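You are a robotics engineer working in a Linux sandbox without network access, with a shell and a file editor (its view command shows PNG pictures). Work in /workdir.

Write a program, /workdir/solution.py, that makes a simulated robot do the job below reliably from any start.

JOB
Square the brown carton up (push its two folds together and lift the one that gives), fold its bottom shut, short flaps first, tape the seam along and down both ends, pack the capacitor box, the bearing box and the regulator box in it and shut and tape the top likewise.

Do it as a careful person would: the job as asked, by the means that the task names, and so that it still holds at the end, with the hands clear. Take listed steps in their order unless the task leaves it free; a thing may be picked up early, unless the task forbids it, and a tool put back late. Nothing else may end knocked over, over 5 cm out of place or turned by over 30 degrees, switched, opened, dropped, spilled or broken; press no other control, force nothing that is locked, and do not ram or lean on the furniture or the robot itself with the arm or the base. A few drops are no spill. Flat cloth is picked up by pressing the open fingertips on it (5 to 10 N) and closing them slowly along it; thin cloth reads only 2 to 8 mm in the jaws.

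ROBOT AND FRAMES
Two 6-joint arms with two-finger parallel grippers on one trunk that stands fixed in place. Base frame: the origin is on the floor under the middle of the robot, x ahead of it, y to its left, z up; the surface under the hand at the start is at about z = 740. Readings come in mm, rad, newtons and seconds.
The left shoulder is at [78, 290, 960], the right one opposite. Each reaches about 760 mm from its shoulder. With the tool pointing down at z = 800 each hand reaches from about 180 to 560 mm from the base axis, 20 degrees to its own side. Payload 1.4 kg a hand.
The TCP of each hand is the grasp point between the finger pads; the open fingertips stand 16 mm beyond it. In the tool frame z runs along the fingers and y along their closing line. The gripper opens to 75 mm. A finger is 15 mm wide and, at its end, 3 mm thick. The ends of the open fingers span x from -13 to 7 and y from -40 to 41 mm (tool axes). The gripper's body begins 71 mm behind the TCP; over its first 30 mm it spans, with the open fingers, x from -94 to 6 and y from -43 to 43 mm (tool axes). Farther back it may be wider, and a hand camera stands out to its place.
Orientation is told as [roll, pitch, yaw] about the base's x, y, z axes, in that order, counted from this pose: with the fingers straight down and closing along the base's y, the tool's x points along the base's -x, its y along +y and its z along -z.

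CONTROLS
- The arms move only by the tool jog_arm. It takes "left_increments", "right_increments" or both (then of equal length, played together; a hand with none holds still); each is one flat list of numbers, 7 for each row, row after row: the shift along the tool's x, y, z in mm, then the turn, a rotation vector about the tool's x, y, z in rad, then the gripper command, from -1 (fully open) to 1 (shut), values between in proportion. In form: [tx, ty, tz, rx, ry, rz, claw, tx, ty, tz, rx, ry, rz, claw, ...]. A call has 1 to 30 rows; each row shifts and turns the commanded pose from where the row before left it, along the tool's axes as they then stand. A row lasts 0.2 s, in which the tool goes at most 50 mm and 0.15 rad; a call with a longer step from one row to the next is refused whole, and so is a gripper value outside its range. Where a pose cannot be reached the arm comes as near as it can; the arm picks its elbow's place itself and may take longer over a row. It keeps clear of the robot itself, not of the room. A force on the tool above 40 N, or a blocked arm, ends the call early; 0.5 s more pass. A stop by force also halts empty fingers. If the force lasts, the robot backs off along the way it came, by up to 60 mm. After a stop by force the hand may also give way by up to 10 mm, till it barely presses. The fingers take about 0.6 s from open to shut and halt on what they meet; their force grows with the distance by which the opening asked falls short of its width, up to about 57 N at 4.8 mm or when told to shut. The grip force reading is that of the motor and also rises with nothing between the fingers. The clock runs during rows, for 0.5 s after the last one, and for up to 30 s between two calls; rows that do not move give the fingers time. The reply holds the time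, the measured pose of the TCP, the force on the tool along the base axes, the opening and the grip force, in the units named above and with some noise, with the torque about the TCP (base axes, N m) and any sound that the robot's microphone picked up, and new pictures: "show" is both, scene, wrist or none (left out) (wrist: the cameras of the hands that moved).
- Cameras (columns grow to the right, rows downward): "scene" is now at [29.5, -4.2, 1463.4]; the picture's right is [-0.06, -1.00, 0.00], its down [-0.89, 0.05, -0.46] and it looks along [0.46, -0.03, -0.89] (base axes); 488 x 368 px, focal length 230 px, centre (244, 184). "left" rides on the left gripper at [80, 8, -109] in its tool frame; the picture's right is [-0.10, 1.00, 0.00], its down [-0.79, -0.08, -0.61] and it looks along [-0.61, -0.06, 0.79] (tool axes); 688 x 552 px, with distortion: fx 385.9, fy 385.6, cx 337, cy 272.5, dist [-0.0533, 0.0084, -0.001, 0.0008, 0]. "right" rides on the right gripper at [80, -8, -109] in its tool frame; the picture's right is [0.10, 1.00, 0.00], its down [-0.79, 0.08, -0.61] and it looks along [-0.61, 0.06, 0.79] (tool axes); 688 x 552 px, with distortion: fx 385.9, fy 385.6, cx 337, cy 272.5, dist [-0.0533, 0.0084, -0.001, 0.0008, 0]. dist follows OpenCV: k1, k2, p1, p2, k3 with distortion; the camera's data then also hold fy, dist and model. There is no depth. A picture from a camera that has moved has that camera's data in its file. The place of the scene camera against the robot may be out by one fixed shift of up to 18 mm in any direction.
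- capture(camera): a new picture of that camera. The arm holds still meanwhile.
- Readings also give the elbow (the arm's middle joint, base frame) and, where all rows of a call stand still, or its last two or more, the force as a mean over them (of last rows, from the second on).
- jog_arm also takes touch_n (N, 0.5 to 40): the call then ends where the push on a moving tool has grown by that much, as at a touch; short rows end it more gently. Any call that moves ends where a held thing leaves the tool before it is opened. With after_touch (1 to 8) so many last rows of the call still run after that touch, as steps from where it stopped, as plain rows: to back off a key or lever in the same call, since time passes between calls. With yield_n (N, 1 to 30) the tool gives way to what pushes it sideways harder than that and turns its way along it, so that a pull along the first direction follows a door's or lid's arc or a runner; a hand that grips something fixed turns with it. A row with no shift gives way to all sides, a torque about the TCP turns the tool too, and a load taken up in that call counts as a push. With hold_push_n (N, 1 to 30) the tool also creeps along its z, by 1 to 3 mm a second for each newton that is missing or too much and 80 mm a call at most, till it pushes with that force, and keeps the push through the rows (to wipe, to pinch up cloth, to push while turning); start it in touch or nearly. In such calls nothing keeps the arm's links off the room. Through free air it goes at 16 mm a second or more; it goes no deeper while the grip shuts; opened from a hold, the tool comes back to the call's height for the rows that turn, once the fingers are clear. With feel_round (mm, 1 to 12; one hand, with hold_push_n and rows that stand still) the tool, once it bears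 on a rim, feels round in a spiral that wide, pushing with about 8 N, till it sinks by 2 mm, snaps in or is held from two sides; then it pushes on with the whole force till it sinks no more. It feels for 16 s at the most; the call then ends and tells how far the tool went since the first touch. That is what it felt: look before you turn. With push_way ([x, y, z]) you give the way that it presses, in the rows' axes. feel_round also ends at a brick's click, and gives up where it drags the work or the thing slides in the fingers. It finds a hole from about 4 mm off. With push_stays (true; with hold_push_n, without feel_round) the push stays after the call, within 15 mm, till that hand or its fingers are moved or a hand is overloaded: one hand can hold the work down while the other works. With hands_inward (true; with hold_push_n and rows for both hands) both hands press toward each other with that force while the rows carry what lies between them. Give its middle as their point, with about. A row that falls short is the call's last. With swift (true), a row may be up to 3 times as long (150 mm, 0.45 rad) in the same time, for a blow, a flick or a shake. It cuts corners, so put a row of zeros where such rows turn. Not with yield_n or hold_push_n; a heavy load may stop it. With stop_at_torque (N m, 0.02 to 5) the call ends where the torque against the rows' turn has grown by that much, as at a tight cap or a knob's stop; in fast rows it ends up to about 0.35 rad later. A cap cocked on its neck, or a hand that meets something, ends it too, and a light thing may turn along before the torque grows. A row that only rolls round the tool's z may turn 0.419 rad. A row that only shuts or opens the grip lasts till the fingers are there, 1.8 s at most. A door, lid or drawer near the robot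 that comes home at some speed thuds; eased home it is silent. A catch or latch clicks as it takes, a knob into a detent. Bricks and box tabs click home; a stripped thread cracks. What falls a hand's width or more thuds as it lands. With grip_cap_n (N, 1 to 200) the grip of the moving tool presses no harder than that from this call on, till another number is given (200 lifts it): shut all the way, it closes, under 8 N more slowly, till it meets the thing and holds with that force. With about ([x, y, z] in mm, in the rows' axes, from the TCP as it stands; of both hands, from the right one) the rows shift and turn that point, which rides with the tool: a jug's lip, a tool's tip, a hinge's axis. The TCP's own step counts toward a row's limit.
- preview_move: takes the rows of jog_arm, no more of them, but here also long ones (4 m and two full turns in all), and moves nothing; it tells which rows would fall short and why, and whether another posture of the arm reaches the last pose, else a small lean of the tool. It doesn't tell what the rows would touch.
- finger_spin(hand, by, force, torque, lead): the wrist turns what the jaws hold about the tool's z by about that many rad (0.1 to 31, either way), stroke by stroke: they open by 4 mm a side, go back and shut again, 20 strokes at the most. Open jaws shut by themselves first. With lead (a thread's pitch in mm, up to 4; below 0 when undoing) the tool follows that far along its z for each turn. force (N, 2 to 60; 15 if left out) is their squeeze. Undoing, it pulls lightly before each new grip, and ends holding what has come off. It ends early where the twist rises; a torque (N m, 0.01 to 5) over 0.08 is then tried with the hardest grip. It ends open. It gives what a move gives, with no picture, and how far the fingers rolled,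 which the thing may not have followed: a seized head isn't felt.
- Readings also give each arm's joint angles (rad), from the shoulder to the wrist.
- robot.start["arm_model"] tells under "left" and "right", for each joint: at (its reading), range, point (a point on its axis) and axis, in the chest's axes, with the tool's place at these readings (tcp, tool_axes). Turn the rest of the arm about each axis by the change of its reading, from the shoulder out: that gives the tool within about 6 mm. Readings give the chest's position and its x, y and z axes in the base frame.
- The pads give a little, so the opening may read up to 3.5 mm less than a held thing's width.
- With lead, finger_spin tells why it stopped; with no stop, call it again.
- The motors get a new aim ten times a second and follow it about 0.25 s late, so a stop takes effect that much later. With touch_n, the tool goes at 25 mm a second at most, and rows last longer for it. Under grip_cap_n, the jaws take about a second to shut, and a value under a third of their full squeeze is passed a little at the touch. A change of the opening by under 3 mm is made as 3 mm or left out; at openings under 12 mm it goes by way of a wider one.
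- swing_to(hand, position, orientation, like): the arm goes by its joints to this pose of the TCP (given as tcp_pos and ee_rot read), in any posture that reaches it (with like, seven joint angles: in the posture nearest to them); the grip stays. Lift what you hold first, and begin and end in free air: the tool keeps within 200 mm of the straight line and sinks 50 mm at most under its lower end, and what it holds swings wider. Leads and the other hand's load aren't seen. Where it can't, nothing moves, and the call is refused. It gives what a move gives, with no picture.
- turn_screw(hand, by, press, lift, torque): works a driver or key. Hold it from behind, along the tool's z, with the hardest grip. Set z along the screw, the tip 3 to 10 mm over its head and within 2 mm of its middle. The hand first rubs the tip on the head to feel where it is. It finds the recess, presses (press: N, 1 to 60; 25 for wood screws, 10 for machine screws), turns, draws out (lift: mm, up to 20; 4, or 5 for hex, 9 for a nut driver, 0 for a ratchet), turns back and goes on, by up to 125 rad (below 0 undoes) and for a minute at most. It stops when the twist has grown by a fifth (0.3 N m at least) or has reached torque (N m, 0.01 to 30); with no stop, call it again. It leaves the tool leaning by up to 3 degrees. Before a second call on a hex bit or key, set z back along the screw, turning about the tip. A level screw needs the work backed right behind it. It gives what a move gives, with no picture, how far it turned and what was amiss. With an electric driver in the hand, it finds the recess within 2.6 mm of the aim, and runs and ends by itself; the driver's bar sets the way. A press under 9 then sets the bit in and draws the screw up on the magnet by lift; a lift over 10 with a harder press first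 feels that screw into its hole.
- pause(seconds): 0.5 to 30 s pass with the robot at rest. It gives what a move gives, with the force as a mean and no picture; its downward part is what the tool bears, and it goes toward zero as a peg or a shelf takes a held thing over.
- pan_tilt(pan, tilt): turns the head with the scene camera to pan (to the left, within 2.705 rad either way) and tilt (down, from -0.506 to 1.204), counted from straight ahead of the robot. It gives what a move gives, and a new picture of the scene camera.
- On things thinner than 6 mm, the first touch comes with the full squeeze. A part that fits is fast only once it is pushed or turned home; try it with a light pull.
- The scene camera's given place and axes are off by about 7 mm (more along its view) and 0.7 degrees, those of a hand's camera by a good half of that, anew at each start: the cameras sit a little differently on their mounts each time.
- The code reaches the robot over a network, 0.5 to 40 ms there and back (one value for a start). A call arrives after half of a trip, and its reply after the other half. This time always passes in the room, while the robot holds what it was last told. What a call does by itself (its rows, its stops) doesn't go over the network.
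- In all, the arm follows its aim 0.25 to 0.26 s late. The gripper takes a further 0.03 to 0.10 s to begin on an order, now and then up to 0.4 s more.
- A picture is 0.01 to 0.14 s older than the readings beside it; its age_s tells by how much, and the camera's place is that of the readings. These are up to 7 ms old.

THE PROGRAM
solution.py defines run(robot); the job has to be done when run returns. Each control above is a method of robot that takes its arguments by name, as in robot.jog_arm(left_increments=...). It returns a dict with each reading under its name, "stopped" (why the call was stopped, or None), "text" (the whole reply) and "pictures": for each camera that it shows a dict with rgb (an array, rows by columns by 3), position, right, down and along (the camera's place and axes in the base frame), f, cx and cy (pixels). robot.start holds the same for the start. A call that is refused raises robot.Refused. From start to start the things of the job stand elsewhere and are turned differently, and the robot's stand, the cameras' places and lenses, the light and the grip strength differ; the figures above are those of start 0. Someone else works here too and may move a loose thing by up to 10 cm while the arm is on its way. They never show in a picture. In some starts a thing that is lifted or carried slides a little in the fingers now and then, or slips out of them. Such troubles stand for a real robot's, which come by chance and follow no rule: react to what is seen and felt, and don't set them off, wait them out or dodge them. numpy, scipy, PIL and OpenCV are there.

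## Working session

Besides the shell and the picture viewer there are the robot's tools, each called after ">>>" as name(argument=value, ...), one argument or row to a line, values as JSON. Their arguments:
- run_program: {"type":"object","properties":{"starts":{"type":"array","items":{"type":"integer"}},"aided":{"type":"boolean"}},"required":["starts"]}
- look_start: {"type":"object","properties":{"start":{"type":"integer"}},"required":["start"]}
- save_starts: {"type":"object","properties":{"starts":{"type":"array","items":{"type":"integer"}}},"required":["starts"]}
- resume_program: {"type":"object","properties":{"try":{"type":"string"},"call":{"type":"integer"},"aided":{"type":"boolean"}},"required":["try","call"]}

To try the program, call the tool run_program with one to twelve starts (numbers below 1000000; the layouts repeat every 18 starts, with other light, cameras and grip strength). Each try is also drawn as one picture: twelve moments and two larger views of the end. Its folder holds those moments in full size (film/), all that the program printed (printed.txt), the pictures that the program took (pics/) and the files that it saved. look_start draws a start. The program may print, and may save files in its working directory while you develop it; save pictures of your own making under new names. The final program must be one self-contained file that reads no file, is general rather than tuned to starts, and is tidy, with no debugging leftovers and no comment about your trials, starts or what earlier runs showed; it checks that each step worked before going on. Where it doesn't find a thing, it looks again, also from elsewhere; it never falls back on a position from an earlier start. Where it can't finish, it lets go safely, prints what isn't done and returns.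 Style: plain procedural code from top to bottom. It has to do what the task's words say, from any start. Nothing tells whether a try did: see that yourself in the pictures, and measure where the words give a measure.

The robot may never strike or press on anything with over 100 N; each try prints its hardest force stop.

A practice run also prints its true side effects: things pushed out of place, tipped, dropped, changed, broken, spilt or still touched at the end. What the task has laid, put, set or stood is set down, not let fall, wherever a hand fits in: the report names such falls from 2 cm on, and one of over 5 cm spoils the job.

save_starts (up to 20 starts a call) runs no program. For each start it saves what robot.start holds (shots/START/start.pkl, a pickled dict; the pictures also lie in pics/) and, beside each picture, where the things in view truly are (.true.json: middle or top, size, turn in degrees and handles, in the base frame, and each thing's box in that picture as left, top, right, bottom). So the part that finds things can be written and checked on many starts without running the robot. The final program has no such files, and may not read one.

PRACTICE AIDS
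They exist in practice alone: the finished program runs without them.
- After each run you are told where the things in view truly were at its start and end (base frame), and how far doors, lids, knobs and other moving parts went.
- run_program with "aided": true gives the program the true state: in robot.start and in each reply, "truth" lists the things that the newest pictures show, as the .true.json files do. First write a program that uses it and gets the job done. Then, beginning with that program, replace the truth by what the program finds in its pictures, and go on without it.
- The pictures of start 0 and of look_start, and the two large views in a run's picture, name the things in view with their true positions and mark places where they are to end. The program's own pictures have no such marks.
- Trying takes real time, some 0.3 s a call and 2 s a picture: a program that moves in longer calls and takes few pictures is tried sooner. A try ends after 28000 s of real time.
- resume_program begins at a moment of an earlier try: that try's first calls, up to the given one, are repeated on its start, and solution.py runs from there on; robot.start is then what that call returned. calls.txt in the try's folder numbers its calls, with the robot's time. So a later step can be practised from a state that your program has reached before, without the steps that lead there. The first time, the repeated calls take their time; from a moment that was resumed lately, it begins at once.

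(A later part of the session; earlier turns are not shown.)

>>> run_program(
  starts=[45,48,50,51,52,53],
  aided=true,
)

```text
start 45: the program ran to its end; ended at 873 s after 578 calls; force stops 0; side effects: none; picture: runs/082_start45/film.png
truly, at the start (base frame, mm): brown carton middle [476.0, -199.0, 742.0], turned -76.0 degrees; capacitor box middle [268.0, -6.0, 758.0], turned -163.0 degrees; brown carton inside top [433.0, -210.0, 818.0], turned -76.0 degrees; bearing box middle [277.0, -84.0, 754.0], turned -130.0 degrees; regulator box middle [531.0, 12.0, 762.0], turned -88.0 degrees; brown carton front bottom flap middle [390.0, -221.0, 742.0], turned to 0.0 degrees (shut 90.0, open 0.0); brown carton left bottom flap middle [385.0, -186.0, 748.0], turned to 0.0 degrees (shut 90.0, open 0.0); brown carton back bottom flap middle [428.0, -366.0, 751.0], turned to 0.0 degrees (shut 90.0, open 0.0); brown carton left wall middle [467.0, -165.0, 748.0], turned to 2.0 degrees (shut 90.0, open 0.0); brown carton back wall middle [514.0, -344.0, 751.0], turned to 178.0 degrees (shut 90.0, open 0.0); brown carton left top flap middle [550.0, -144.0, 748.0], turned to 0.0 degrees (shut 90.0, open 0.0); brown carton front top flap middle [562.0, -177.0, 742.0], turned to 0.0 degrees (shut 90.0, open 0.0); brown carton back top flap middle [600.0, -322.0, 751.0], turned to 0.0 degrees (shut 90.0, open 0.0); red tape gun middle [365.0, -667.0, 769.0], turned 16.0 degrees; carton leaflet middle [740.0, -175.0, 873.0], turned -82.0 degrees
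truly, at the end (base frame, mm): brown carton middle [514.0, -66.0, 792.0], turned -90.0 degrees; capacitor box middle [492.0, -70.0, 763.0], turned 90.0 degrees; regulator box middle [438.0, -73.0, 768.0], turned -87.0 degrees; red tape gun middle [365.0, -670.0, 769.0], turned 17.0 degrees; brown carton left top flap middle [438.0, 4.0, 836.0], turned to 94.8 degrees (shut 90.0, open 0.0)
truly, parts that move: brown carton front bottom flap turns from 90 (shut) to 0 (open) degrees: 0 at the start, -6.7 to 90.3 on the way, 90 at the end; brown carton left bottom flap turns from 90 (shut) to 0 (open) degrees: 0 at the start, -0.1 to 172 on the way, 93.8 at the end; brown carton back bottom flap turns from 90 (shut) to 0 (open) degrees: 0 at the start, -3.7 to 90.3 on the way, 90.1 at the end; brown carton left wall turns from 90 (shut) to 0 (open) degrees: 2 at the start, 2 to 135 on the way, 87.6 at the end; brown carton back wall turns from 90 (shut) to 0 (open) degrees: 178 at the start, 45 to 178 on the way, 92.4 at the end; brown carton left top flap turns from 90 (shut) to 0 (open) degrees: 0 at the start, 0 to 172 on the way, 94.8 at the end; brown carton front top flap turns from 90 (shut) to 0 (open) degrees: 0 at the start, -5 to 90.4 on the way, 90.4 at the end; brown carton back top flap turns from 90 (shut) to 0 (open) degrees: 0 at the start, -6 to 90.4 on the way, 90.3 at the end

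start 48: the program ran to its end; ended at 472 s after 309 calls; force stops 0; side effects: spares right is still touched; spares left is still touched; picture: runs/082_start48/film.png
truly, at the start (base frame, mm): brown carton middle [437.0, -228.0, 742.0], turned -83.0 degrees; capacitor box middle [405.0, -35.0, 758.0], turned -55.0 degrees; brown carton inside top [393.0, -233.0, 818.0], turned -83.0 degrees; bearing box middle [550.0, -30.0, 754.0], turned -40.0 degrees; regulator box middle [605.0, 69.0, 762.0], turned -153.0 degrees; brown carton left bottom flap middle [349.0, -203.0, 748.0], turned to 0.0 degrees (shut 90.0, open 0.0); brown carton front bottom flap middle [349.0, -239.0, 742.0], turned to 0.0 degrees (shut 90.0, open 0.0); brown carton left wall middle [433.0, -193.0, 748.0], turned to 2.0 degrees (shut 90.0, open 0.0); brown carton back bottom flap middle [367.0, -387.0, 751.0], turned to 0.0 degrees (shut 90.0, open 0.0); brown carton back wall middle [455.0, -377.0, 751.0], turned to 178.0 degrees (shut 90.0, open 0.0); brown carton left top flap middle [517.0, -183.0, 748.0], turned to 0.0 degrees (shut 90.0, open 0.0); brown carton front top flap middle [525.0, -217.0, 742.0], turned to 0.0 degrees (shut 90.0, open 0.0); brown carton back top flap middle [543.0, -366.0, 751.0], turned to 0.0 degrees (shut 90.0, open 0.0)
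truly, at the end (base frame, mm): brown carton middle [316.0, -299.0, 867.0], turned -51.0 degrees; capacitor box middle [512.0, 300.0, 758.0], turned -3.0 degrees; brown carton inside top [376.0, -250.0, 911.0], turned -51.0 degrees; regulator box middle [318.0, 284.0, 762.0], turned 179.0 degrees; brown carton right wall middle [449.0, -339.0, 866.0], turned to 87.6 degrees (shut 90.0, open 0.0); brown carton left wall middle [307.0, -166.0, 867.0], turned to 87.6 degrees (shut 90.0, open 0.0); brown carton right bottom flap middle [426.0, -309.0, 910.0], turned to 95.3 degrees (shut 90.0, open 0.0); brown carton left bottom flap middle [330.0, -196.0, 913.0], turned to 90.0 degrees (shut 90.0, open 0.0); brown carton right top flap middle [448.0, -339.0, 782.0], turned to 0.0 degrees (shut 90.0, open 0.0); brown carton front bottom flap middle [346.0, -275.0, 917.0], turned to 90.3 degrees (shut 90.0, open 0.0); brown carton back bottom flap middle [410.0, -231.0, 917.0], turned to 90.3 degrees (shut 90.0, open 0.0); brown carton left top flap middle [308.0, -166.0, 782.0], turned to 1.0 degrees (shut 90.0, open 0.0); brown carton back wall middle [439.0, -206.0, 866.0], turned to 92.4 degrees (shut 90.0, open 0.0); brown carton front top flap middle [317.0, -298.0, 778.0], turned to 1.0 degrees (shut 90.0, open 0.0); red tape gun middle [380.0, -547.0, 769.0], turned 28.0 degrees; carton leaflet middle [793.0, -204.0, 873.0], turned -89.0 degrees
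truly, parts that move: brown carton left bottom flap turns from 90 (shut) to 0 (open) degrees: 0 at the start, 0 to 169.2 on the way, 90 at the end; brown carton front bottom flap turns from 90 (shut) to 0 (open) degrees: 0 at the start, -9.9 to 90.3 on the way, 90.3 at the end; brown carton left wall turns from 90 (shut) to 0 (open) degrees: 2 at the start, 2 to 132.4 on the way, 87.6 at the end; brown carton back bottom flap turns from 90 (shut) to 0 (open) degrees: 0 at the start, -6.9 to 90.3 on the way, 90.3 at the end; brown carton back wall turns from 90 (shut) to 0 (open) degrees: 178 at the start, 47.6 to 178 on the way, 92.4 at the end; brown carton left top flap turns from 90 (shut) to 0 (open) degrees: 0 at the start, 0 to 3.2 on the way, 1 at the end; brown carton front top flap turns from 90 (shut) to 0 (open) degrees: 0 at the start, -0.9 to 7.8 on the way, 1 at the end; brown carton back top flap turns from 90 (shut) to 0 (open) degrees: 0 at the start, -0.4 to 0.8 on the way, 0.2 at the end

start 50: the program ran to its end; ended at 919 s after 607 calls; force stops 0; side effects: none; picture: runs/082_start50/film.png
truly, at the start (base frame, mm): brown carton middle [417.0, -188.0, 742.0], turned -61.0 degrees; capacitor box middle [414.0, 105.0, 758.0], turned -90.0 degrees; brown carton inside top [378.0, -210.0, 818.0], turned -61.0 degrees; bearing box middle [513.0, 166.0, 754.0], turned 126.0 degrees; regulator box middle [618.0, -21.0, 762.0], turned -139.0 degrees; brown carton left bottom flap middle [325.0, -199.0, 748.0], turned to 0.0 degrees (shut 90.0, open 0.0); brown carton front bottom flap middle [339.0, -231.0, 742.0], turned to 0.0 degrees (shut 90.0, open 0.0); brown carton left wall middle [400.0, -158.0, 748.0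], turned to 2.0 degrees (shut 90.0, open 0.0); brown carton left top flap middle [474.0, -116.0, 748.0], turned to 0.0 degrees (shut 90.0, open 0.0); brown carton back bottom flap middle [412.0, -362.0, 751.0], turned to 0.0 degrees (shut 90.0, open 0.0); brown carton front top flap middle [495.0, -145.0, 742.0], turned to 0.0 degrees (shut 90.0, open 0.0); brown carton back wall middle [489.0, -319.0, 751.0], turned to 178.0 degrees (shut 90.0, open 0.0); brown carton back top flap middle [567.0, -276.0, 751.0], turned to 0.0 degrees (shut 90.0, open 0.0)
truly, at the end (base frame, mm): brown carton middle [511.0, -64.0, 792.0], turned -88.0 degrees; red tape gun middle [467.0, -642.0, 769.0], turned 3.0 degrees; brown carton left wall middle [430.0, 42.0, 792.0], turned to 87.4 degrees (shut 90.0, open 0.0); brown carton left top flap middle [434.0, 4.0, 836.0], turned to 95.2 degrees (shut 90.0, open 0.0)
truly, parts that move: brown carton left bottom flap turns from 90 (shut) to 0 (open) degrees: 0 at the start, 0 to 172 on the way, 89.7 at the end; brown carton front bottom flap turns from 90 (shut) to 0 (open) degrees: 0 at the start, -6.6 to 90.5 on the way, 90.2 at the end; brown carton left wall turns from 90 (shut) to 0 (open) degrees: 2 at the start, 2 to 135 on the way, 87.4 at the end; brown carton left top flap turns from 90 (shut) to 0 (open) degrees: 0 at the start, 0 to 172 on the way, 95.2 at the end; brown carton back bottom flap turns from 90 (shut) to 0 (open) degrees: 0 at the start, -5.6 to 90.2 on the way, 90 at the end; brown carton front top flap turns from 90 (shut) to 0 (open) degrees: 0 at the start, -4.9 to 90.1 on the way, 90.1 at the end; brown carton back wall turns from 90 (shut) to 0 (open) degrees: 178 at the start, 45 to 178 on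 the way, 92.6 at the end; brown carton back top flap turns from 90 (shut) to 0 (open) degrees: 0 at the start, -4.7 to 90.5 on the way, 90.4 at the end

start 51: the program ran to its end; ended at 897 s after 623 calls; force stops 0; side effects: spares back top is still touched; spares front top is still touched; pk gun is still touched; picture: runs/082_start51/film.png
truly, at the start (base frame, mm): brown carton middle [350.0, 5.0, 742.0], turned -85.0 degrees; capacitor box middle [532.0, 264.0, 758.0], turned 0.0 degrees; brown carton inside top [306.0, 2.0, 818.0], turned -85.0 degrees; bearing box middle [614.0, 100.0, 754.0], turned 90.0 degrees; regulator box middle [438.0, 223.0, 762.0], turned 109.0 degrees; brown carton back wall middle [362.0, -144.0, 751.0], turned to 178.0 degrees (shut 90.0, open 0.0); brown carton back bottom flap middle [274.0, -151.0, 751.0], turned to 0.0 degrees (shut 90.0, open 0.0); brown carton front bottom flap middle [262.0, -2.0, 742.0], turned to 0.0 degrees (shut 90.0, open 0.0); brown carton back top flap middle [451.0, -137.0, 751.0], turned to 0.0 degrees (shut 90.0, open 0.0); brown carton left wall middle [348.0, 40.0, 748.0], turned to 2.0 degrees (shut 90.0, open 0.0); brown carton left bottom flap middle [263.0, 33.0, 748.0], turned to 0.0 degrees (shut 90.0, open 0.0); brown carton front top flap middle [439.0, 12.0, 742.0], turned to 0.0 degrees (shut 90.0, open 0.0); brown carton left top flap middle [432.0, 47.0, 748.0], turned to 0.0 degrees (shut 90.0, open 0.0)
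truly, at the end (base frame, mm): brown carton middle [485.0, -217.0, 792.0], turned -55.0 degrees; brown carton left top flap middle [383.0, -203.0, 836.0], turned to 94.5 degrees (shut 90.0, open 0.0); red tape gun middle [506.0, -399.0, 999.0], turned -13.0 degrees; brown carton front top flap middle [454.0, -239.0, 845.0], turned to 87.4 degrees (shut 90.0, open 0.0); brown carton left wall middle [360.0, -173.0, 792.0], turned to 87.5 degrees (shut 90.0, open 0.0); brown carton back top flap middle [395.0, -289.0, 843.0], turned to 90.4 degrees (shut 90.0, open 0.0); brown carton back wall middle [363.0, -311.0, 792.0], turned to 92.5 degrees (shut 90.0, open 0.0); brown carton right top flap middle [466.0, -325.0, 836.0], turned to 94.2 degrees (shut 90.0, open 0.0); brown carton right bottom flap middle [465.0, -325.0, 746.0], turned to 91.2 degrees (shut 90.0, open 0.0); brown carton right wall middle [489.0, -356.0, 792.0], turned to 87.5 degrees (shut 90.0, open 0.0)
truly, parts that move: brown carton back wall turns from 90 (shut) to 0 (open) degrees: 178 at the start, 45 to 178 on the way, 92.5 at the end; brown carton back bottom flap turns from 90 (shut) to 0 (open) degrees: 0 at the start, -5.5 to 90.5 on the way, 90.2 at the end; brown carton front bottom flap turns from 90 (shut) to 0 (open) degrees: 0 at the start, -8.4 to 90.4 on the way, 90.2 at the end; brown carton back top flap turns from 90 (shut) to 0 (open) degrees: 0 at the start, -4.4 to 90.4 on the way, 90.4 at the end; brown carton left wall turns from 90 (shut) to 0 (open) degrees: 2 at the start, 2 to 135 on the way, 87.5 at the end; brown carton left bottom flap turns from 90 (shut) to 0 (open) degrees: 0 at the start, 0 to 172 on the way, 89.8 at the end; brown carton front top flap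 turns from 90 (shut) to 0 (open) degrees: 0 at the start, -5.5 to 87.4 on the way, 87.4 at the end; brown carton left top flap turns from 90 (shut) to 0 (open) degrees: 0 at the start, 0 to 172 on the way, 94.5 at the end

start 52: the program ran to its end; ended at 782 s after 514 calls; force stops 0; side effects: none; picture: runs/082_start52/film.png
truly, at the start (base frame, mm): brown carton middle [375.0, -67.0, 742.0], turned -87.0 degrees; capacitor box middle [365.0, 196.0, 758.0], turned -130.0 degrees; brown carton inside top [330.0, -69.0, 818.0], turned -87.0 degrees; bearing box middle [471.0, 190.0, 754.0], turned 100.0 degrees; regulator box middle [423.0, 92.0, 762.0], turned 172.0 degrees; brown carton front bottom flap middle [286.0, -72.0, 742.0], turned to 0.0 degrees (shut 90.0, open 0.0); brown carton left bottom flap middle [288.0, -36.0, 748.0], turned to 0.0 degrees (shut 90.0, open 0.0); brown carton left wall middle [373.0, -32.0, 748.0], turned to 2.0 degrees (shut 90.0, open 0.0); brown carton back bottom flap middle [293.0, -221.0, 751.0], turned to 0.0 degrees (shut 90.0, open 0.0); brown carton back wall middle [382.0, -217.0, 751.0], turned to 178.0 degrees (shut 90.0, open 0.0); brown carton left top flap middle [458.0, -28.0, 748.0], turned to 0.0 degrees (shut 90.0, open 0.0); brown carton front top flap middle [463.0, -63.0, 742.0], turned to 0.0 degrees (shut 90.0, open 0.0); brown carton back top flap middle [471.0, -213.0, 751.0], turned to 0.0 degrees (shut 90.0, open 0.0); red tape gun middle [374.0, -470.0, 769.0], turned 10.0 degrees; carton leaflet middle [748.0, -53.0, 873.0], turned -87.0 degrees
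truly, at the end (base frame, mm): brown carton middle [512.0, -76.0, 792.0], turned -91.0 degrees; regulator box middle [439.0, -88.0, 768.0], turned 91.0 degrees; red tape gun middle [373.0, -467.0, 769.0], turned 11.0 degrees
truly, parts that move: brown carton front bottom flap turns from 90 (shut) to 0 (open) degrees: 0 at the start, -10 to 90.3 on the way, 90.1 at the end; brown carton left bottom flap turns from 90 (shut) to 0 (open) degrees: 0 at the start, 0 to 170.1 on the way, 89.7 at the end; brown carton left wall turns from 90 (shut) to 0 (open) degrees: 2 at the start, 2 to 135 on the way, 87.7 at the end; brown carton back bottom flap turns from 90 (shut) to 0 (open) degrees: 0 at the start, -5.1 to 90.2 on the way, 90 at the end; brown carton back wall turns from 90 (shut) to 0 (open) degrees: 178 at the start, 45 to 178 on the way, 92.3 at the end; brown carton left top flap turns from 90 (shut) to 0 (open) degrees: 0 at the start, 0 to 168.8 on the way, 89.9 at the end; brown carton front top flap turns from 90 (shut) to 0 (open) degrees: 0 at the start, -5.9 to 89.4 on the way, 89.4 at the end; brown carton back top flap turns from 90 (shut) to 0 (open) degrees: 0 at the start, -8 to 90.3 on the way, 90.2 at the end

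start 53: the program ran to its end; ended at 337 s after 217 calls; force stops 0; side effects: spares back bottom is still touched; spares front bottom is still touched; pk gun is still touched; picture: runs/082_start53/film.png
truly, at the start (base frame, mm): brown carton middle [290.0, -25.0, 742.0], turned -90.0 degrees; capacitor box middle [392.0, 158.0, 758.0], turned -68.0 degrees; brown carton inside top [245.0, -25.0, 818.0], turned -90.0 degrees; bearing box middle [414.0, 297.0, 754.0], turned 44.0 degrees; regulator box middle [501.0, 176.0, 762.0], turned 169.0 degrees; brown carton left wall middle [290.0, 10.0, 748.0], turned to 2.0 degrees (shut 90.0, open 0.0); brown carton left bottom flap middle [205.0, 10.0, 748.0], turned to 0.0 degrees (shut 90.0, open 0.0); brown carton front bottom flap middle [201.0, -25.0, 742.0], turned to 0.0 degrees (shut 90.0, open 0.0); brown carton left top flap middle [375.0, 10.0, 748.0], turned to 0.0 degrees (shut 90.0, open 0.0); brown carton front top flap middle [379.0, -25.0, 742.0], turned to 0.0 degrees (shut 90.0, open 0.0); brown carton back wall middle [290.0, -175.0, 751.0], turned to 178.0 degrees (shut 90.0, open 0.0); brown carton back bottom flap middle [201.0, -175.0, 751.0], turned to 0.0 degrees (shut 90.0, open 0.0); brown carton back top flap middle [379.0, -175.0, 751.0], turned to 0.0 degrees (shut 90.0, open 0.0); carton leaflet middle [669.0, -100.0, 873.0], turned -90.0 degrees
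truly, at the end (base frame, mm): brown carton middle [351.0, -300.0, 866.0], turned -56.0 degrees; capacitor box middle [286.0, 385.0, 758.0], turned 1.0 degrees; brown carton inside top [414.0, -257.0, 911.0], turned -56.0 degrees; brown carton back bottom flap middle [454.0, -238.0, 935.0], turned to 61.6 degrees (shut 90.0, open 0.0); brown carton front bottom flap middle [379.0, -281.0, 935.0], turned to 62.1 degrees (shut 90.0, open 0.0); red tape gun middle [463.0, -532.0, 940.0], turned 32.0 degrees; brown carton left bottom flap middle [373.0, -199.0, 909.0], turned to 95.8 degrees (shut 90.0, open 0.0); brown carton right bottom flap middle [459.0, -320.0, 908.0], turned to 97.8 degrees (shut 90.0, open 0.0); brown carton back wall middle [482.0, -219.0, 866.0], turned to 92.6 degrees (shut 90.0, open 0.0); brown carton left wall middle [353.0, -167.0, 866.0], turned to 87.4 degrees (shut 90.0, open 0.0); brown carton right wall middle [480.0, -352.0, 866.0], turned to 87.4 degrees (shut 90.0, open 0.0); brown carton left top flap middle [353.0, -167.0, 782.0], turned to 0.0 degrees (shut 90.0, open 0.0); brown carton front top flap middle [351.0, -300.0, 778.0], turned to 0.0 degrees (shut 90.0, open 0.0); brown carton right top flap middle [479.0, -352.0, 782.0], turned to 0.0 degrees (shut 90.0, open 0.0); carton leaflet middle [669.0, -100.0, 873.0], turned -90.0 degrees
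truly, parts that move: brown carton left wall turns from 90 (shut) to 0 (open) degrees: 2 at the start, 2 to 135 on the way, 87.4 at the end; brown carton left bottom flap turns from 90 (shut) to 0 (open) degrees: 0 at the start, 0 to 172 on the way, 95.8 at the end; brown carton front bottom flap turns from 90 (shut) to 0 (open) degrees: 0 at the start, -5 to 90 on the way, 62.1 at the end; brown carton left top flap turns from 90 (shut) to 0 (open) degrees: 0 at the start, 0 to 0 on the way, 0 at the end; brown carton front top flap turns from 90 (shut) to 0 (open) degrees: 0 at the start, -0.7 to 1.4 on the way, 0 at the end; brown carton back wall turns from 90 (shut) to 0 (open) degrees: 178 at the start, 45 to 178 on the way, 92.6 at the end; brown carton back bottom flap turns from 90 (shut) to 0 (open) degrees: 0 at the start, -6.1 to 90.5 on the way, 61.6 at the end; brown carton back top flap turns from 90 (shut) to 0 (open) degrees: 0 at the start, 0 to 7 on the way, 0.8 at the end
```

```bash
cd /workdir/src; ../s
```

```text
#### 082_start45
 v bearing box 35 f386 [-16 -10 -2] (50, 40, 28)
 38 !! the bearing box was missed | w=2 [495 -271 746] yaw -75
 237 !! the roller caught on the carton's edge | w=88 bb=90 bf=90 bl=97 br=90 [408 -246 866] yaw -54
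 302 tape [31 31 31 30 30 31 31 31 29 31 46 30 24] [408 -246]
 ## 384 ['the left forearm leant on something, up to 5 N']
 ## 515 ['heard: snap, rip']
 ## 547 ['heard: snap, rip, snap, rip, snap']
 554 tape [33 30 31 29 29 29 31 28 30 29 28 24 19] [420 -262]
 568 == put the tape gun back t=856 real=1100 | w=88 tl=95 [437 -70 792] yaw -89
 578 == end t=873 real=1116 | w=88 tl=95 [437 -70 792] yaw -89
#### 082_start48
 v capacitor box 39 f386 [-8 14 3] (75, 36, 36)
 ## 248 ['heard: snap, rip']
 259 tape [-1 13 32 32 32 31 31 31 30 30 44 27 27] [390 -272]
 259 !! the tape does not run from end to end | w=88 bb=90 bf=90 bl=90 br=95 [390 -272 866] yaw -55
 288 !! the tape did not take | w=88 bb=90 bf=90 bl=90 [378 -252 866] yaw -52
 ## 309 ['right hand out of reach, approached as far as the arm can: row 10 (row 10: joint 4 at its end (1 is at the shoulder); short by 6.0 mm and 0.035 rad)']
 309 !! a move was stopped (out of reach) | w=88 bb=90 bf=90 bl=90 [378 -253 867] yaw -51
require:301 < move:242 < lead_carton:895 < slide_carton:903 < tape_seam:1345 < attempt:1473 RuntimeError('a move was stopped (out of reach)')
 309 failed | w=88 bb=90 bf=90 bl=90 [378 -253 867] yaw -51
#### 082_start50
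 259 tape [31 32 31 32 32 32 32 33 33 32 35 34 25] [430 -249]
 ## 472 ['heard: snap, rip']
 482 !! the roller caught on the carton's edge | w=88 tb=90 tf=87 tl=95 tr=95 [422 -255 792] yaw -54
 ## 507 ['heard: snap, rip']
 517 !! the roller caught on the carton's edge | w=88 tb=90 tf=88 tl=95 tr=95 [420 -255 792] yaw -53
 ## 541 ['heard: rip, snap, rip']
 ## 576 ['heard: snap, rip']
 583 tape [32 30 30 30 31 30 30 31 31 30 30 27 26] [419 -257]
 597 == put the tape gun back t=903 real=1225 | w=87 tl=95 [434 -70 792] yaw -88
 607 == end t=919 real=1240 | w=87 tl=95 [434 -70 792] yaw -88
#### 082_start51
 26 !! the regulator box was moved | w=2 [356 -69 746] yaw -85
 296 tape [31 29 30 33 31 32 31 32 31 31 42 30 24] [425 -261]
 ## 307 ['right hand out of reach, approached as far as the arm can: row 10 (row 10: joint 4 at its end (1 is at the shoulder); short by 6.0 mm and 0.035 rad)']
 307 !! a move was stopped (out of reach) | w=88 bb=90 bf=90 bl=95 br=98 [423 -259 867] yaw -54
 ## 319 ['right hand out of reach, approached as far as the arm can: row 9 (row 9: joint 4 at its end (1 is at the shoulder); short by 9.0 mm and 0.07 rad)']
 319 !! a move was stopped (out of reach) | w=88 bb=90 bf=90 bl=94 br=98 [378 -344 867] yaw -91
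 346 !! the carton was moved | w=88 bb=90 bf=90 bl=92 br=97 [448 -71 818] yaw -89
 ## 411 ['the left forearm leant on something, up to 4 N']
 ## 548 ['heard: snap, rip']
 557 !! the roller caught on the carton's edge | w=88 tb=90 tf=87 tl=94 tr=94 [426 -263 792] yaw -55
 ## 581 ['heard: snap, rip']
 590 !! the roller caught on the carton's edge | w=88 tb=90 tf=87 tl=94 tr=94 [426 -263 792] yaw -55
 ## 615 ['heard: snap, rip']
 623 !! the roller caught on the carton's edge | w=88 tb=90 tf=87 tl=94 tr=94 [424 -264 792] yaw -55
require:301 < start_tape:1280 < tape_seam:1348 < attempt:1473 RuntimeError("the roller caught on the carton's edge")
 623 failed | w=88 tb=90 tf=87 tl=94 tr=94 [424 -264 792] yaw -55
#### 082_start52
 225 tape [31 32 31 31 32 31 32 31 29 28 47 31 27] [397 -270]
 v bearing box 287 f386 [-9 14 3] (50, 40, 28)
 289 !! the bearing box was missed | w=88 [361 -25 792] yaw -69 cap [5 -28 -50] -1/3
 ## 450 ['heard: snap, rip']
 ## 482 ['heard: snap, rip, snap']
 490 tape [31 32 30 30 31 30 30 29 30 29 30 19 20] [383 -273]
 504 == put the tape gun back t=766 real=972
 514 == end t=782 real=989
#### 082_start53
 212 !! the tape did not take | w=87 bb=90 bf=90 bl=96 br=98 [416 -259 866] yaw -56
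 ## 217 ["left hand out of reach, approached as far as the arm can: row 1 (row 1: the arm can't take that pose from this posture; short by 0.0 mm and 0.087 rad)"]
require:301 < move:242 < grip:276 < let_go:1456 < attempt:1478 RuntimeError('a move was stopped (out of reach)')
 217 failed | w=87 bb=62 bf=62 bl=96 br=98 [416 -260 866] yaw -56
```

```bash
cd /workdir/src; cat a_base.py
```

```text
"""Squares up a flat carton, shuts and tapes its bottom, packs three boxes and shuts and tapes its top.

Lengths are in mm, forces in N, moments in N m. A hand's pose is (fingertip position, tool axes).
"""
import itertools
import re
from functools import partial

import cv2
import numpy as np
from scipy.optimize import least_squares, minimize
from scipy.spatial.transform import Rotation

X, Y, Z = np.eye(3)
rad = np.radians
TABLE = 740.0

SIDE = {"left": 1.0, "right": -1.0}
DOWN = np.diag([-1.0, 1.0, -1.0])
AHEAD = np.array([[0.0, 0, 1], [0, 1, 0], [-1, 0, 0]])
TIP = 16 * Z
JOINT_LOW = np.array([-2.583, -1.535, 0.035, -1.535, 0.035, -2.059])
JOINT_HIGH = np.array([3.019, 2.059, 3.054, 1.535, 3.106, 2.059])
JOINT_STIFFNESS = np.array([80.0, 80, 80, 10, 10, 10])
TRUNK = 870 * Z, 0, (316, 820, 23)
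SHOULDER_PLATE = np.array([(165, 415, 882), (165, -415, 882), (-100, -415, 882), (-100, 415, 882)])

LENGTH, WIDTH, HEIGHT, FLAP, BOARD = 220.0, 150.0, 100.6, 76.8, 3.5
SHUT = dict.fromkeys(("near", "far", "left", "right"), 90.0)
KEPT_FOLD, LOCKING_FOLD = 0.52, 65.0
BOXES = {"capacitor box": (75, 36, 36), "regulator box": (70, 50, 45), "bearing box": (50, 40, 28)}
BOX_GRIP = 10
STOCK_EDGE = 262.0
HOLD_BACK, PUSH_RADIUS = 45.0, 62.0
WORK_PLACE = np.array([365, -20, TABLE])
TURNING_SITE = {"at": np.array([435, -70, TABLE]), "yaw": rad(-90)}
FAR_CREASE_SITE = {"at": np.array([420, -190, TABLE]), "yaw": rad(-83)}
TAPE_SITE = {"at": np.array([404, -260, TABLE]), "yaw": rad(-55)}
PACK_YAW = rad(-72)

GUN_HALF, GUN_WEIGHT = 29.0, 5.5
GUN_REST = np.array([385, -540, TABLE + GUN_HALF]), rad(30)
GUN_ROLLING_SITE = np.array([420, -500, TABLE + GUN_HALF]), rad(-29)
ROLLER, GUN_BALANCE = np.array([141.5, -50.5, 0]), np.array([10.0, -10, -3])
GUN_HANDLE, GUN_HUB = np.array([-88.0, -17, 0]), np.array([33, 7.5, 0])
GUN_LIES = Rotation.from_euler("zx", ((0, 0), (6.4, 90), (0, 180), (-21, -90), (49, -90)), degrees=True).as_matrix()
GUN_GRASP = np.array([-42.0, -17, -20]), Rotation.from_euler("xy", (180, -20), degrees=True).as_matrix()

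# Hue, its spread and the least saturation, with the table taken as white.
COLOURS = {"card": (31, 11, 0.22), "tape": (29, 10, 0.54), "red": (2, 14, 0.42), "capacitor box": (50, 11, 0.36),
           "bearing box": (218, 25, 0.28), "regulator box": (137, 35, 0.2)}

state = {}


# ---------------------------------------------------------------- geometry

def vec(*values):
    return np.array(values, float)


def unit(v):
    return v / np.linalg.norm(v)


def turn(rotation_vector):
    return cv2.Rodrigues(np.asarray(rotation_vector, float))[0]


def turn_between(a, b):
    return Rotation.from_matrix(a.T @ b).as_rotvec()


def blend(a, b, degrees):
    """Direction a, turned toward the direction b that is square to it."""
    return a * np.cos(rad(degrees)) + b * np.sin(rad(degrees))


def axes(z, x):
    z = unit(z)
    x = unit(x - z * (z @ x))
    return np.column_stack([x, np.cross(z, x), z])


def shifted(pose, shift):
    return pose[0] + shift, pose[1]


def heading(R):
    return np.arctan2(R[1, 0], R[0, 0])


def wrapped(angle, period=2 * np.pi):
    return (angle + period / 2) % period - period / 2


# ---------------------------------------------------------------- the arms

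def arm_chain(hand, q):
    """Place and axes of each link from the shoulder out, and last those of the fingertip."""
    side = SIDE[hand]
    turns = (-side * q[0] * Z, q[1] * Y, (q[2] - np.pi / 2) * Y, q[3] * Y,
             side * (q[4] - np.pi / 2) * Z, -side * q[5] * X)
    links = ((20, 0, 0), (0, 0, 264), (245, 0, 60), (74, 0, 0), (0, 0, 0), (182.3, 0, -44))
    p, R, chain = vec(60, 300 * side, 960), np.eye(3), []
    for joint, link in zip(turns, links):
        R = R @ turn(joint)
        chain.append((p, R))
        p = p + R @ link
    return chain + [(p, R @ AHEAD)]


def solve_arm(hand, pose):
    """Joint angles for a pose, and how far they are inside their ranges (below 0: out of reach)."""
    side = SIDE[hand]
    wrist = pose[0] - pose[1] @ (44, 0, 182.3) - (60, 300 * side, 960)
    azimuth = np.arctan2(wrist[1], wrist[0])
    M = turn(-azimuth * Z) @ pose[1] @ AHEAD.T
    yaw = np.arcsin(np.clip(M[1, 0], -1, 1))
    pitch = np.arctan2(-M[2, 0], M[0, 0])
    roll = np.arctan2(-M[1, 2], M[1, 1])
    out = np.hypot(wrist[0], wrist[1]) - 20 - 74 * np.cos(pitch)
    up = wrist[2] + 74 * np.sin(pitch)
    upper, fore, span = 264.0, np.hypot(245, 60), np.hypot(out, up)
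    bend = np.arccos(np.clip((span ** 2 - upper ** 2 - fore ** 2) / (2 * upper * fore), -1, 1))
    shoulder = np.arctan2(out, up) - np.arctan2(fore * np.sin(bend), upper + fore * np.cos(bend))
    elbow = bend + np.arctan2(60, 245)
    q = vec(-side * azimuth, shoulder, elbow, pitch - shoulder - elbow + np.pi / 2,
            np.pi / 2 + side * yaw, -side * roll)
    return q, min((q - JOINT_LOW).min(), (JOINT_HIGH - q).min(), (upper + fore - span) / 100)


def reachable(hand, pose, margin=0.08):
    return solve_arm(hand, pose)[1] > margin and clearance(hand_spheres(hand, pose, 75), *TRUNK) > 150 * margin


def leaned_into_reach(hand, pose):
    """The pose with the tool leaned outward, or inward, as little as brings it within reach."""
    across = unit(np.cross(pose[0] - (60, 300 * SIDE[hand], 0), Z))
    for margin, degrees in itertools.product((0.12, 0.02), sorted(range(-60, 61, 2), key=abs)):
        leaned = pose[0], turn(rad(degrees) * across) @ pose[1]
        if reachable(hand, leaned, margin):
            return leaned
    raise RuntimeError(f"the {hand} hand cannot reach {pose[0].round()}")


def loaded(hand, pose, force, at=None, moment=(0, 0, 0)):
    """The aim at which the soft joints hold the pose while exerting a force and a moment."""
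    q = solve_arm(hand, pose)[0]
    at = pose[0] if at is None else at
    side = SIDE[hand]
    torques = [(R @ axis) @ (np.cross(at - p, force) / 1000 + moment)
               for (p, R), axis in zip(arm_chain(hand, q), (-side * Z, Y, Y, Y, side * Z, -side * X))]
    return arm_chain(hand, q + torques / JOINT_STIFFNESS)[-1]


def hand_spheres(hand, pose, opening):
    """Rows of x, y, z and radius that fill the fingers, the gripper's body and its camera."""
    y = 8 * SIDE[hand]
    parts = [np.linspace((-44, 0, -182, 31), (-44, 0, -121, 31), 3),
             np.linspace((0, y, -131, 7), (75, y, -131, 7), 7), [(86, y, -133, 17)]]
    parts += [np.linspace((-79, row, -102, 16), (-9, row, -102, 16), 4) for row in (-28, 0, 28)]
    for finger, t in itertools.product((-1, 1), np.linspace(0, 1, 9)):
        r = 2 + 11 * t
        rest = finger * (opening / 2 + r), -2 - 75 * t, r
        parts.append(np.linspace((7 - r - 15 * t, *rest), (r - 13 - 65 * t, *rest), 4))
    spheres = np.vstack(parts)
    return np.c_[pose[0] + spheres[:, :3] @ pose[1].T, spheres[:, 3]]


def arm_spheres(hand, q, opening):
    _, (shoulder, _), (elbow, fore), (pitch, link), (wrist, _), _, pose = arm_chain(hand, q)
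    knee = elbow + fore @ (50, 0, 58)
    links = ((shoulder, elbow, 42, 7), (elbow, knee, 50, 3), (knee, pitch, 38, 7),
             (pitch, wrist, 33, 3), (wrist, wrist + 60 * link[:, 2], 33, 3))
    return np.vstack([np.linspace((*a, r), (*b, r), n) for a, b, r, n in links]
                     + [hand_spheres(hand, pose, opening)])


def clearance(spheres, place, yaw, size):
    """The least distance of the spheres from a block that stands at a place."""
    local = (spheres[:, :3] - place - size[2] / 2 * Z) @ turn(yaw * Z)
    return (np.linalg.norm(np.maximum(np.abs(local) - np.divide(size, 2), 0), axis=1) - spheres[:, 3]).min()


# ---------------------------------------------------------------- moving

def ask(control, **arguments):
    try:
        reply = getattr(state["robot"], control)(**arguments)
    except state["robot"].Refused as refusal:
        raise RuntimeError(f"a call was refused ({refusal})") from refusal
    state["reading"].update({name: value for name, value in reply.items() if name != "pictures"})
    return reply


def pose_of(hand):
    reading = state["reading"]
    R = Rotation.from_euler("xyz", reading[hand + "_ee_rot"]).as_matrix() @ DOWN
    return reading[hand + "_tcp_pos"] + R @ TIP, R


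def gap_of(hand):
    return state["reading"][hand + "_finger_gap"]


def cut_into_rows(paths, step, spin):
    """For each hand the pose at the end of each row; the hands pass their n-th poses together."""
    rows = {hand: [state["aim"][hand]] for hand in paths}
    for i in range(max(map(len, paths.values()))):
        legs = {}
        for hand, path in paths.items():
            (p, R), goal = rows[hand][-1], path[min(i, len(path) - 1)]
            legs[hand] = p, R, goal[0] - p, turn_between(R, goal[1])
        count = 1 + int(max(max(np.linalg.norm(way) / step, np.linalg.norm(twist) / spin)
                            for _, _, way, twist in legs.values()))
        for hand, (p, R, way, twist) in legs.items():
            rows[hand] += [(p + way * t, R @ turn(twist * t)) for t in np.arange(1, count + 1) / count]
    return {hand: poses[1:] for hand, poses in rows.items()}


def increments(hand, poses):
    numbers = []
    for (p, R), (to, Q) in zip([state["aim"][hand]] + poses, poses):
        numbers += [*R.T @ (to - Q @ TIP - p + R @ TIP), *turn_between(R, Q), 1 - state["opening"][hand] / 37.5]
    return [float(number) for number in numbers]


def move(paths, step=45.0, spin=0.145, opening=None, **options):
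    """Takes each named hand through its list of poses. Returns what was heard on the way."""
    if opening is not None:
        state["opening"].update(dict.fromkeys(paths, opening))
        state["holding"] -= set(paths)
    rows = cut_into_rows(paths, step, spin)
    heard = ""
    while any(rows.values()):
        reply = ask("jog_arm", **{hand + "_increments": increments(hand, rows[hand][:30]) for hand in rows}, **options)
        heard += " ".join(line for line in reply["text"].split("\n") if "heard" in line)
        trouble = reply["stopped"] or ("out of reach" if "out of reach" in reply["text"] else None)
        for hand in rows:
            state["aim"][hand] = pose_of(hand) if trouble else rows[hand][:30][-1]
        require(not trouble or "left the tool" in trouble, f"a move was stopped ({trouble})")
        lost = {hand for hand in state["holding"] if gap_of(hand) < 1}
        state["holding"] -= lost
        require(lost.isdisjoint(rows), "what was held slipped out of the fingers")
        done = int(re.search(r"row (\d+)", trouble)[1]) - 1 if trouble else 30
        rows = cut_into_rows({hand: poses[done:] for hand, poses in rows.items()}, step, spin)
    return heard


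def route(hand, *goals):
    """Poses through free air from the present aim by way of the goals, with all joints turning evenly."""
    path, q = [], solve_arm(hand, state["aim"][hand])[0]
    for goal in goals:
        end, margin = solve_arm(hand, goal)
        if margin < 0:
            raise RuntimeError(f"the {hand} hand cannot reach {goal[0].round()}")
        probe = [arm_chain(hand, angles)[-1] for angles in np.linspace(q, end, 9)]
        count = 1 + int(8 * max(max(np.linalg.norm(b[0] - a[0]) / 43, np.linalg.norm(turn_between(a[1], b[1])) / 0.139)
                                for a, b in zip(probe, probe[1:])))
        path += [arm_chain(hand, angles)[-1] for angles in np.linspace(q, end, count + 1)[1:]]
        q = end
    return path


def settle(hand, pose, tolerance=2.5):
    """Makes up for the joints' friction until the hand reads the pose, or something is in its way."""
    limit = 20
    while tolerance < np.linalg.norm(pose[0] - pose_of(hand)[0]) < limit:
        error = pose[0] - pose_of(hand)[0]
        move({hand: [shifted(state["aim"][hand], error)]})
        limit = 0.8 * np.linalg.norm(error)


def grip(hand, opening, **options):
    move({hand: [state["aim"][hand]]}, opening=opening, **options)
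    return gap_of(hand)


def take_hold(hand, thing, width, force=200):
    require(abs(grip(hand, 0, grip_cap_n=force) - width) < min(0.75 * width, 8), f"the {thing} was missed")
    state["holding"].add(hand)


def raised(hand, azimuth, reach):
    swing = turn(rad(azimuth) * Z)
    return leaned_into_reach(hand, (vec(60, 300 * SIDE[hand], 1000) + reach * swing @ X, swing @ turn(-0.3 * Y) @ DOWN))


def aside(hand):
    """A pose beside the work, out of the head camera's way."""
    return raised(hand, 20 if hand == "left" else -55, 275)


def step_aside(*hands):
    move({hand: route(hand, aside(hand)) for hand in hands})


def require(condition, failure):
    if not condition:
        raise RuntimeError(failure)
```

```bash
cd /workdir/src; grep -n "^def \|^[A-Z_]* *=" c_job.py; wc -l *.py
```

```text
5:def carton_walls():
14:def box_grasp(name):
32:def above(hand, pose, height):
36:def draw_nearer(name):
49:def take_box(name):
71:def release_box(spare):
76:def stock_place():
85:def stock_box():
101:def boxes_in_the_way():
107:def clear_work_place():
117:def carton_axes():
123:def poker(hand, point, along, lean):
128:def at_folds(middle, along, spare, height, force=0.0, press=0.0):
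134:def together(*stations):
138:def slide_flat():
153:def square_up():
194:def stand_up(stance, goal, yaw):
228:def lead_carton(path, step, twist=0.0):
245:def slide_carton(site):
254:def carton_near(site, limit):
261:def rim_height():
266:def long_hinge(side):
273:def hold_near_flap(holder):
292:def fold_short_flap(holder, pusher, tilt):
340:def fold_short_flaps():
353:def crease_long_flap(name):
384:def gun_grasp(place, yaw):
388:def gun_near(place, yaw):
392:def lead_gun(path):
405:def shift_gun(goal, goal_yaw):
421:def roll_gun_over():
432:def tip_gun():
448:def bring_gun(site):
465:def carrying_gun(pose, force=0 * Z):
473:def gun_aim(roller, along, lean, force=0 * Z):
481:def gun_waiting(height=45):
485:def gun_spheres(pose):
491:def gun_rising(pose):
506:def take_gun():
521:def rest_gun():
534:def return_gun():
540:def seam_top():
544:def roller_at():
550:def roll(*stations):
569:def press_flaps():
583:def sight_gun():
595:def feel_far_wall():
602:def start_tape():
631:def hold_far_edge():
640:def finish_tape():
659:def cut_tape():
667:def tape_shows():
677:def withdraw_gun():
684:def tape_seam():
707:def lay_on_side():
722:def in_carton(aside, height):
729:def lower_box(aside, level):
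738:def pack_box(name, side):
769:def shutting(side):
779:STEPS = [("find the things", survey),
793:def let_go():
815:def attempt(step, *arguments):
826:def begin(robot):
  301 a_base.py
  354 b_look.py
  832 c_job.py
  189 devwrap.py
   79 dry.py
   10 util.py
   39 vt.py
 1804 total
```

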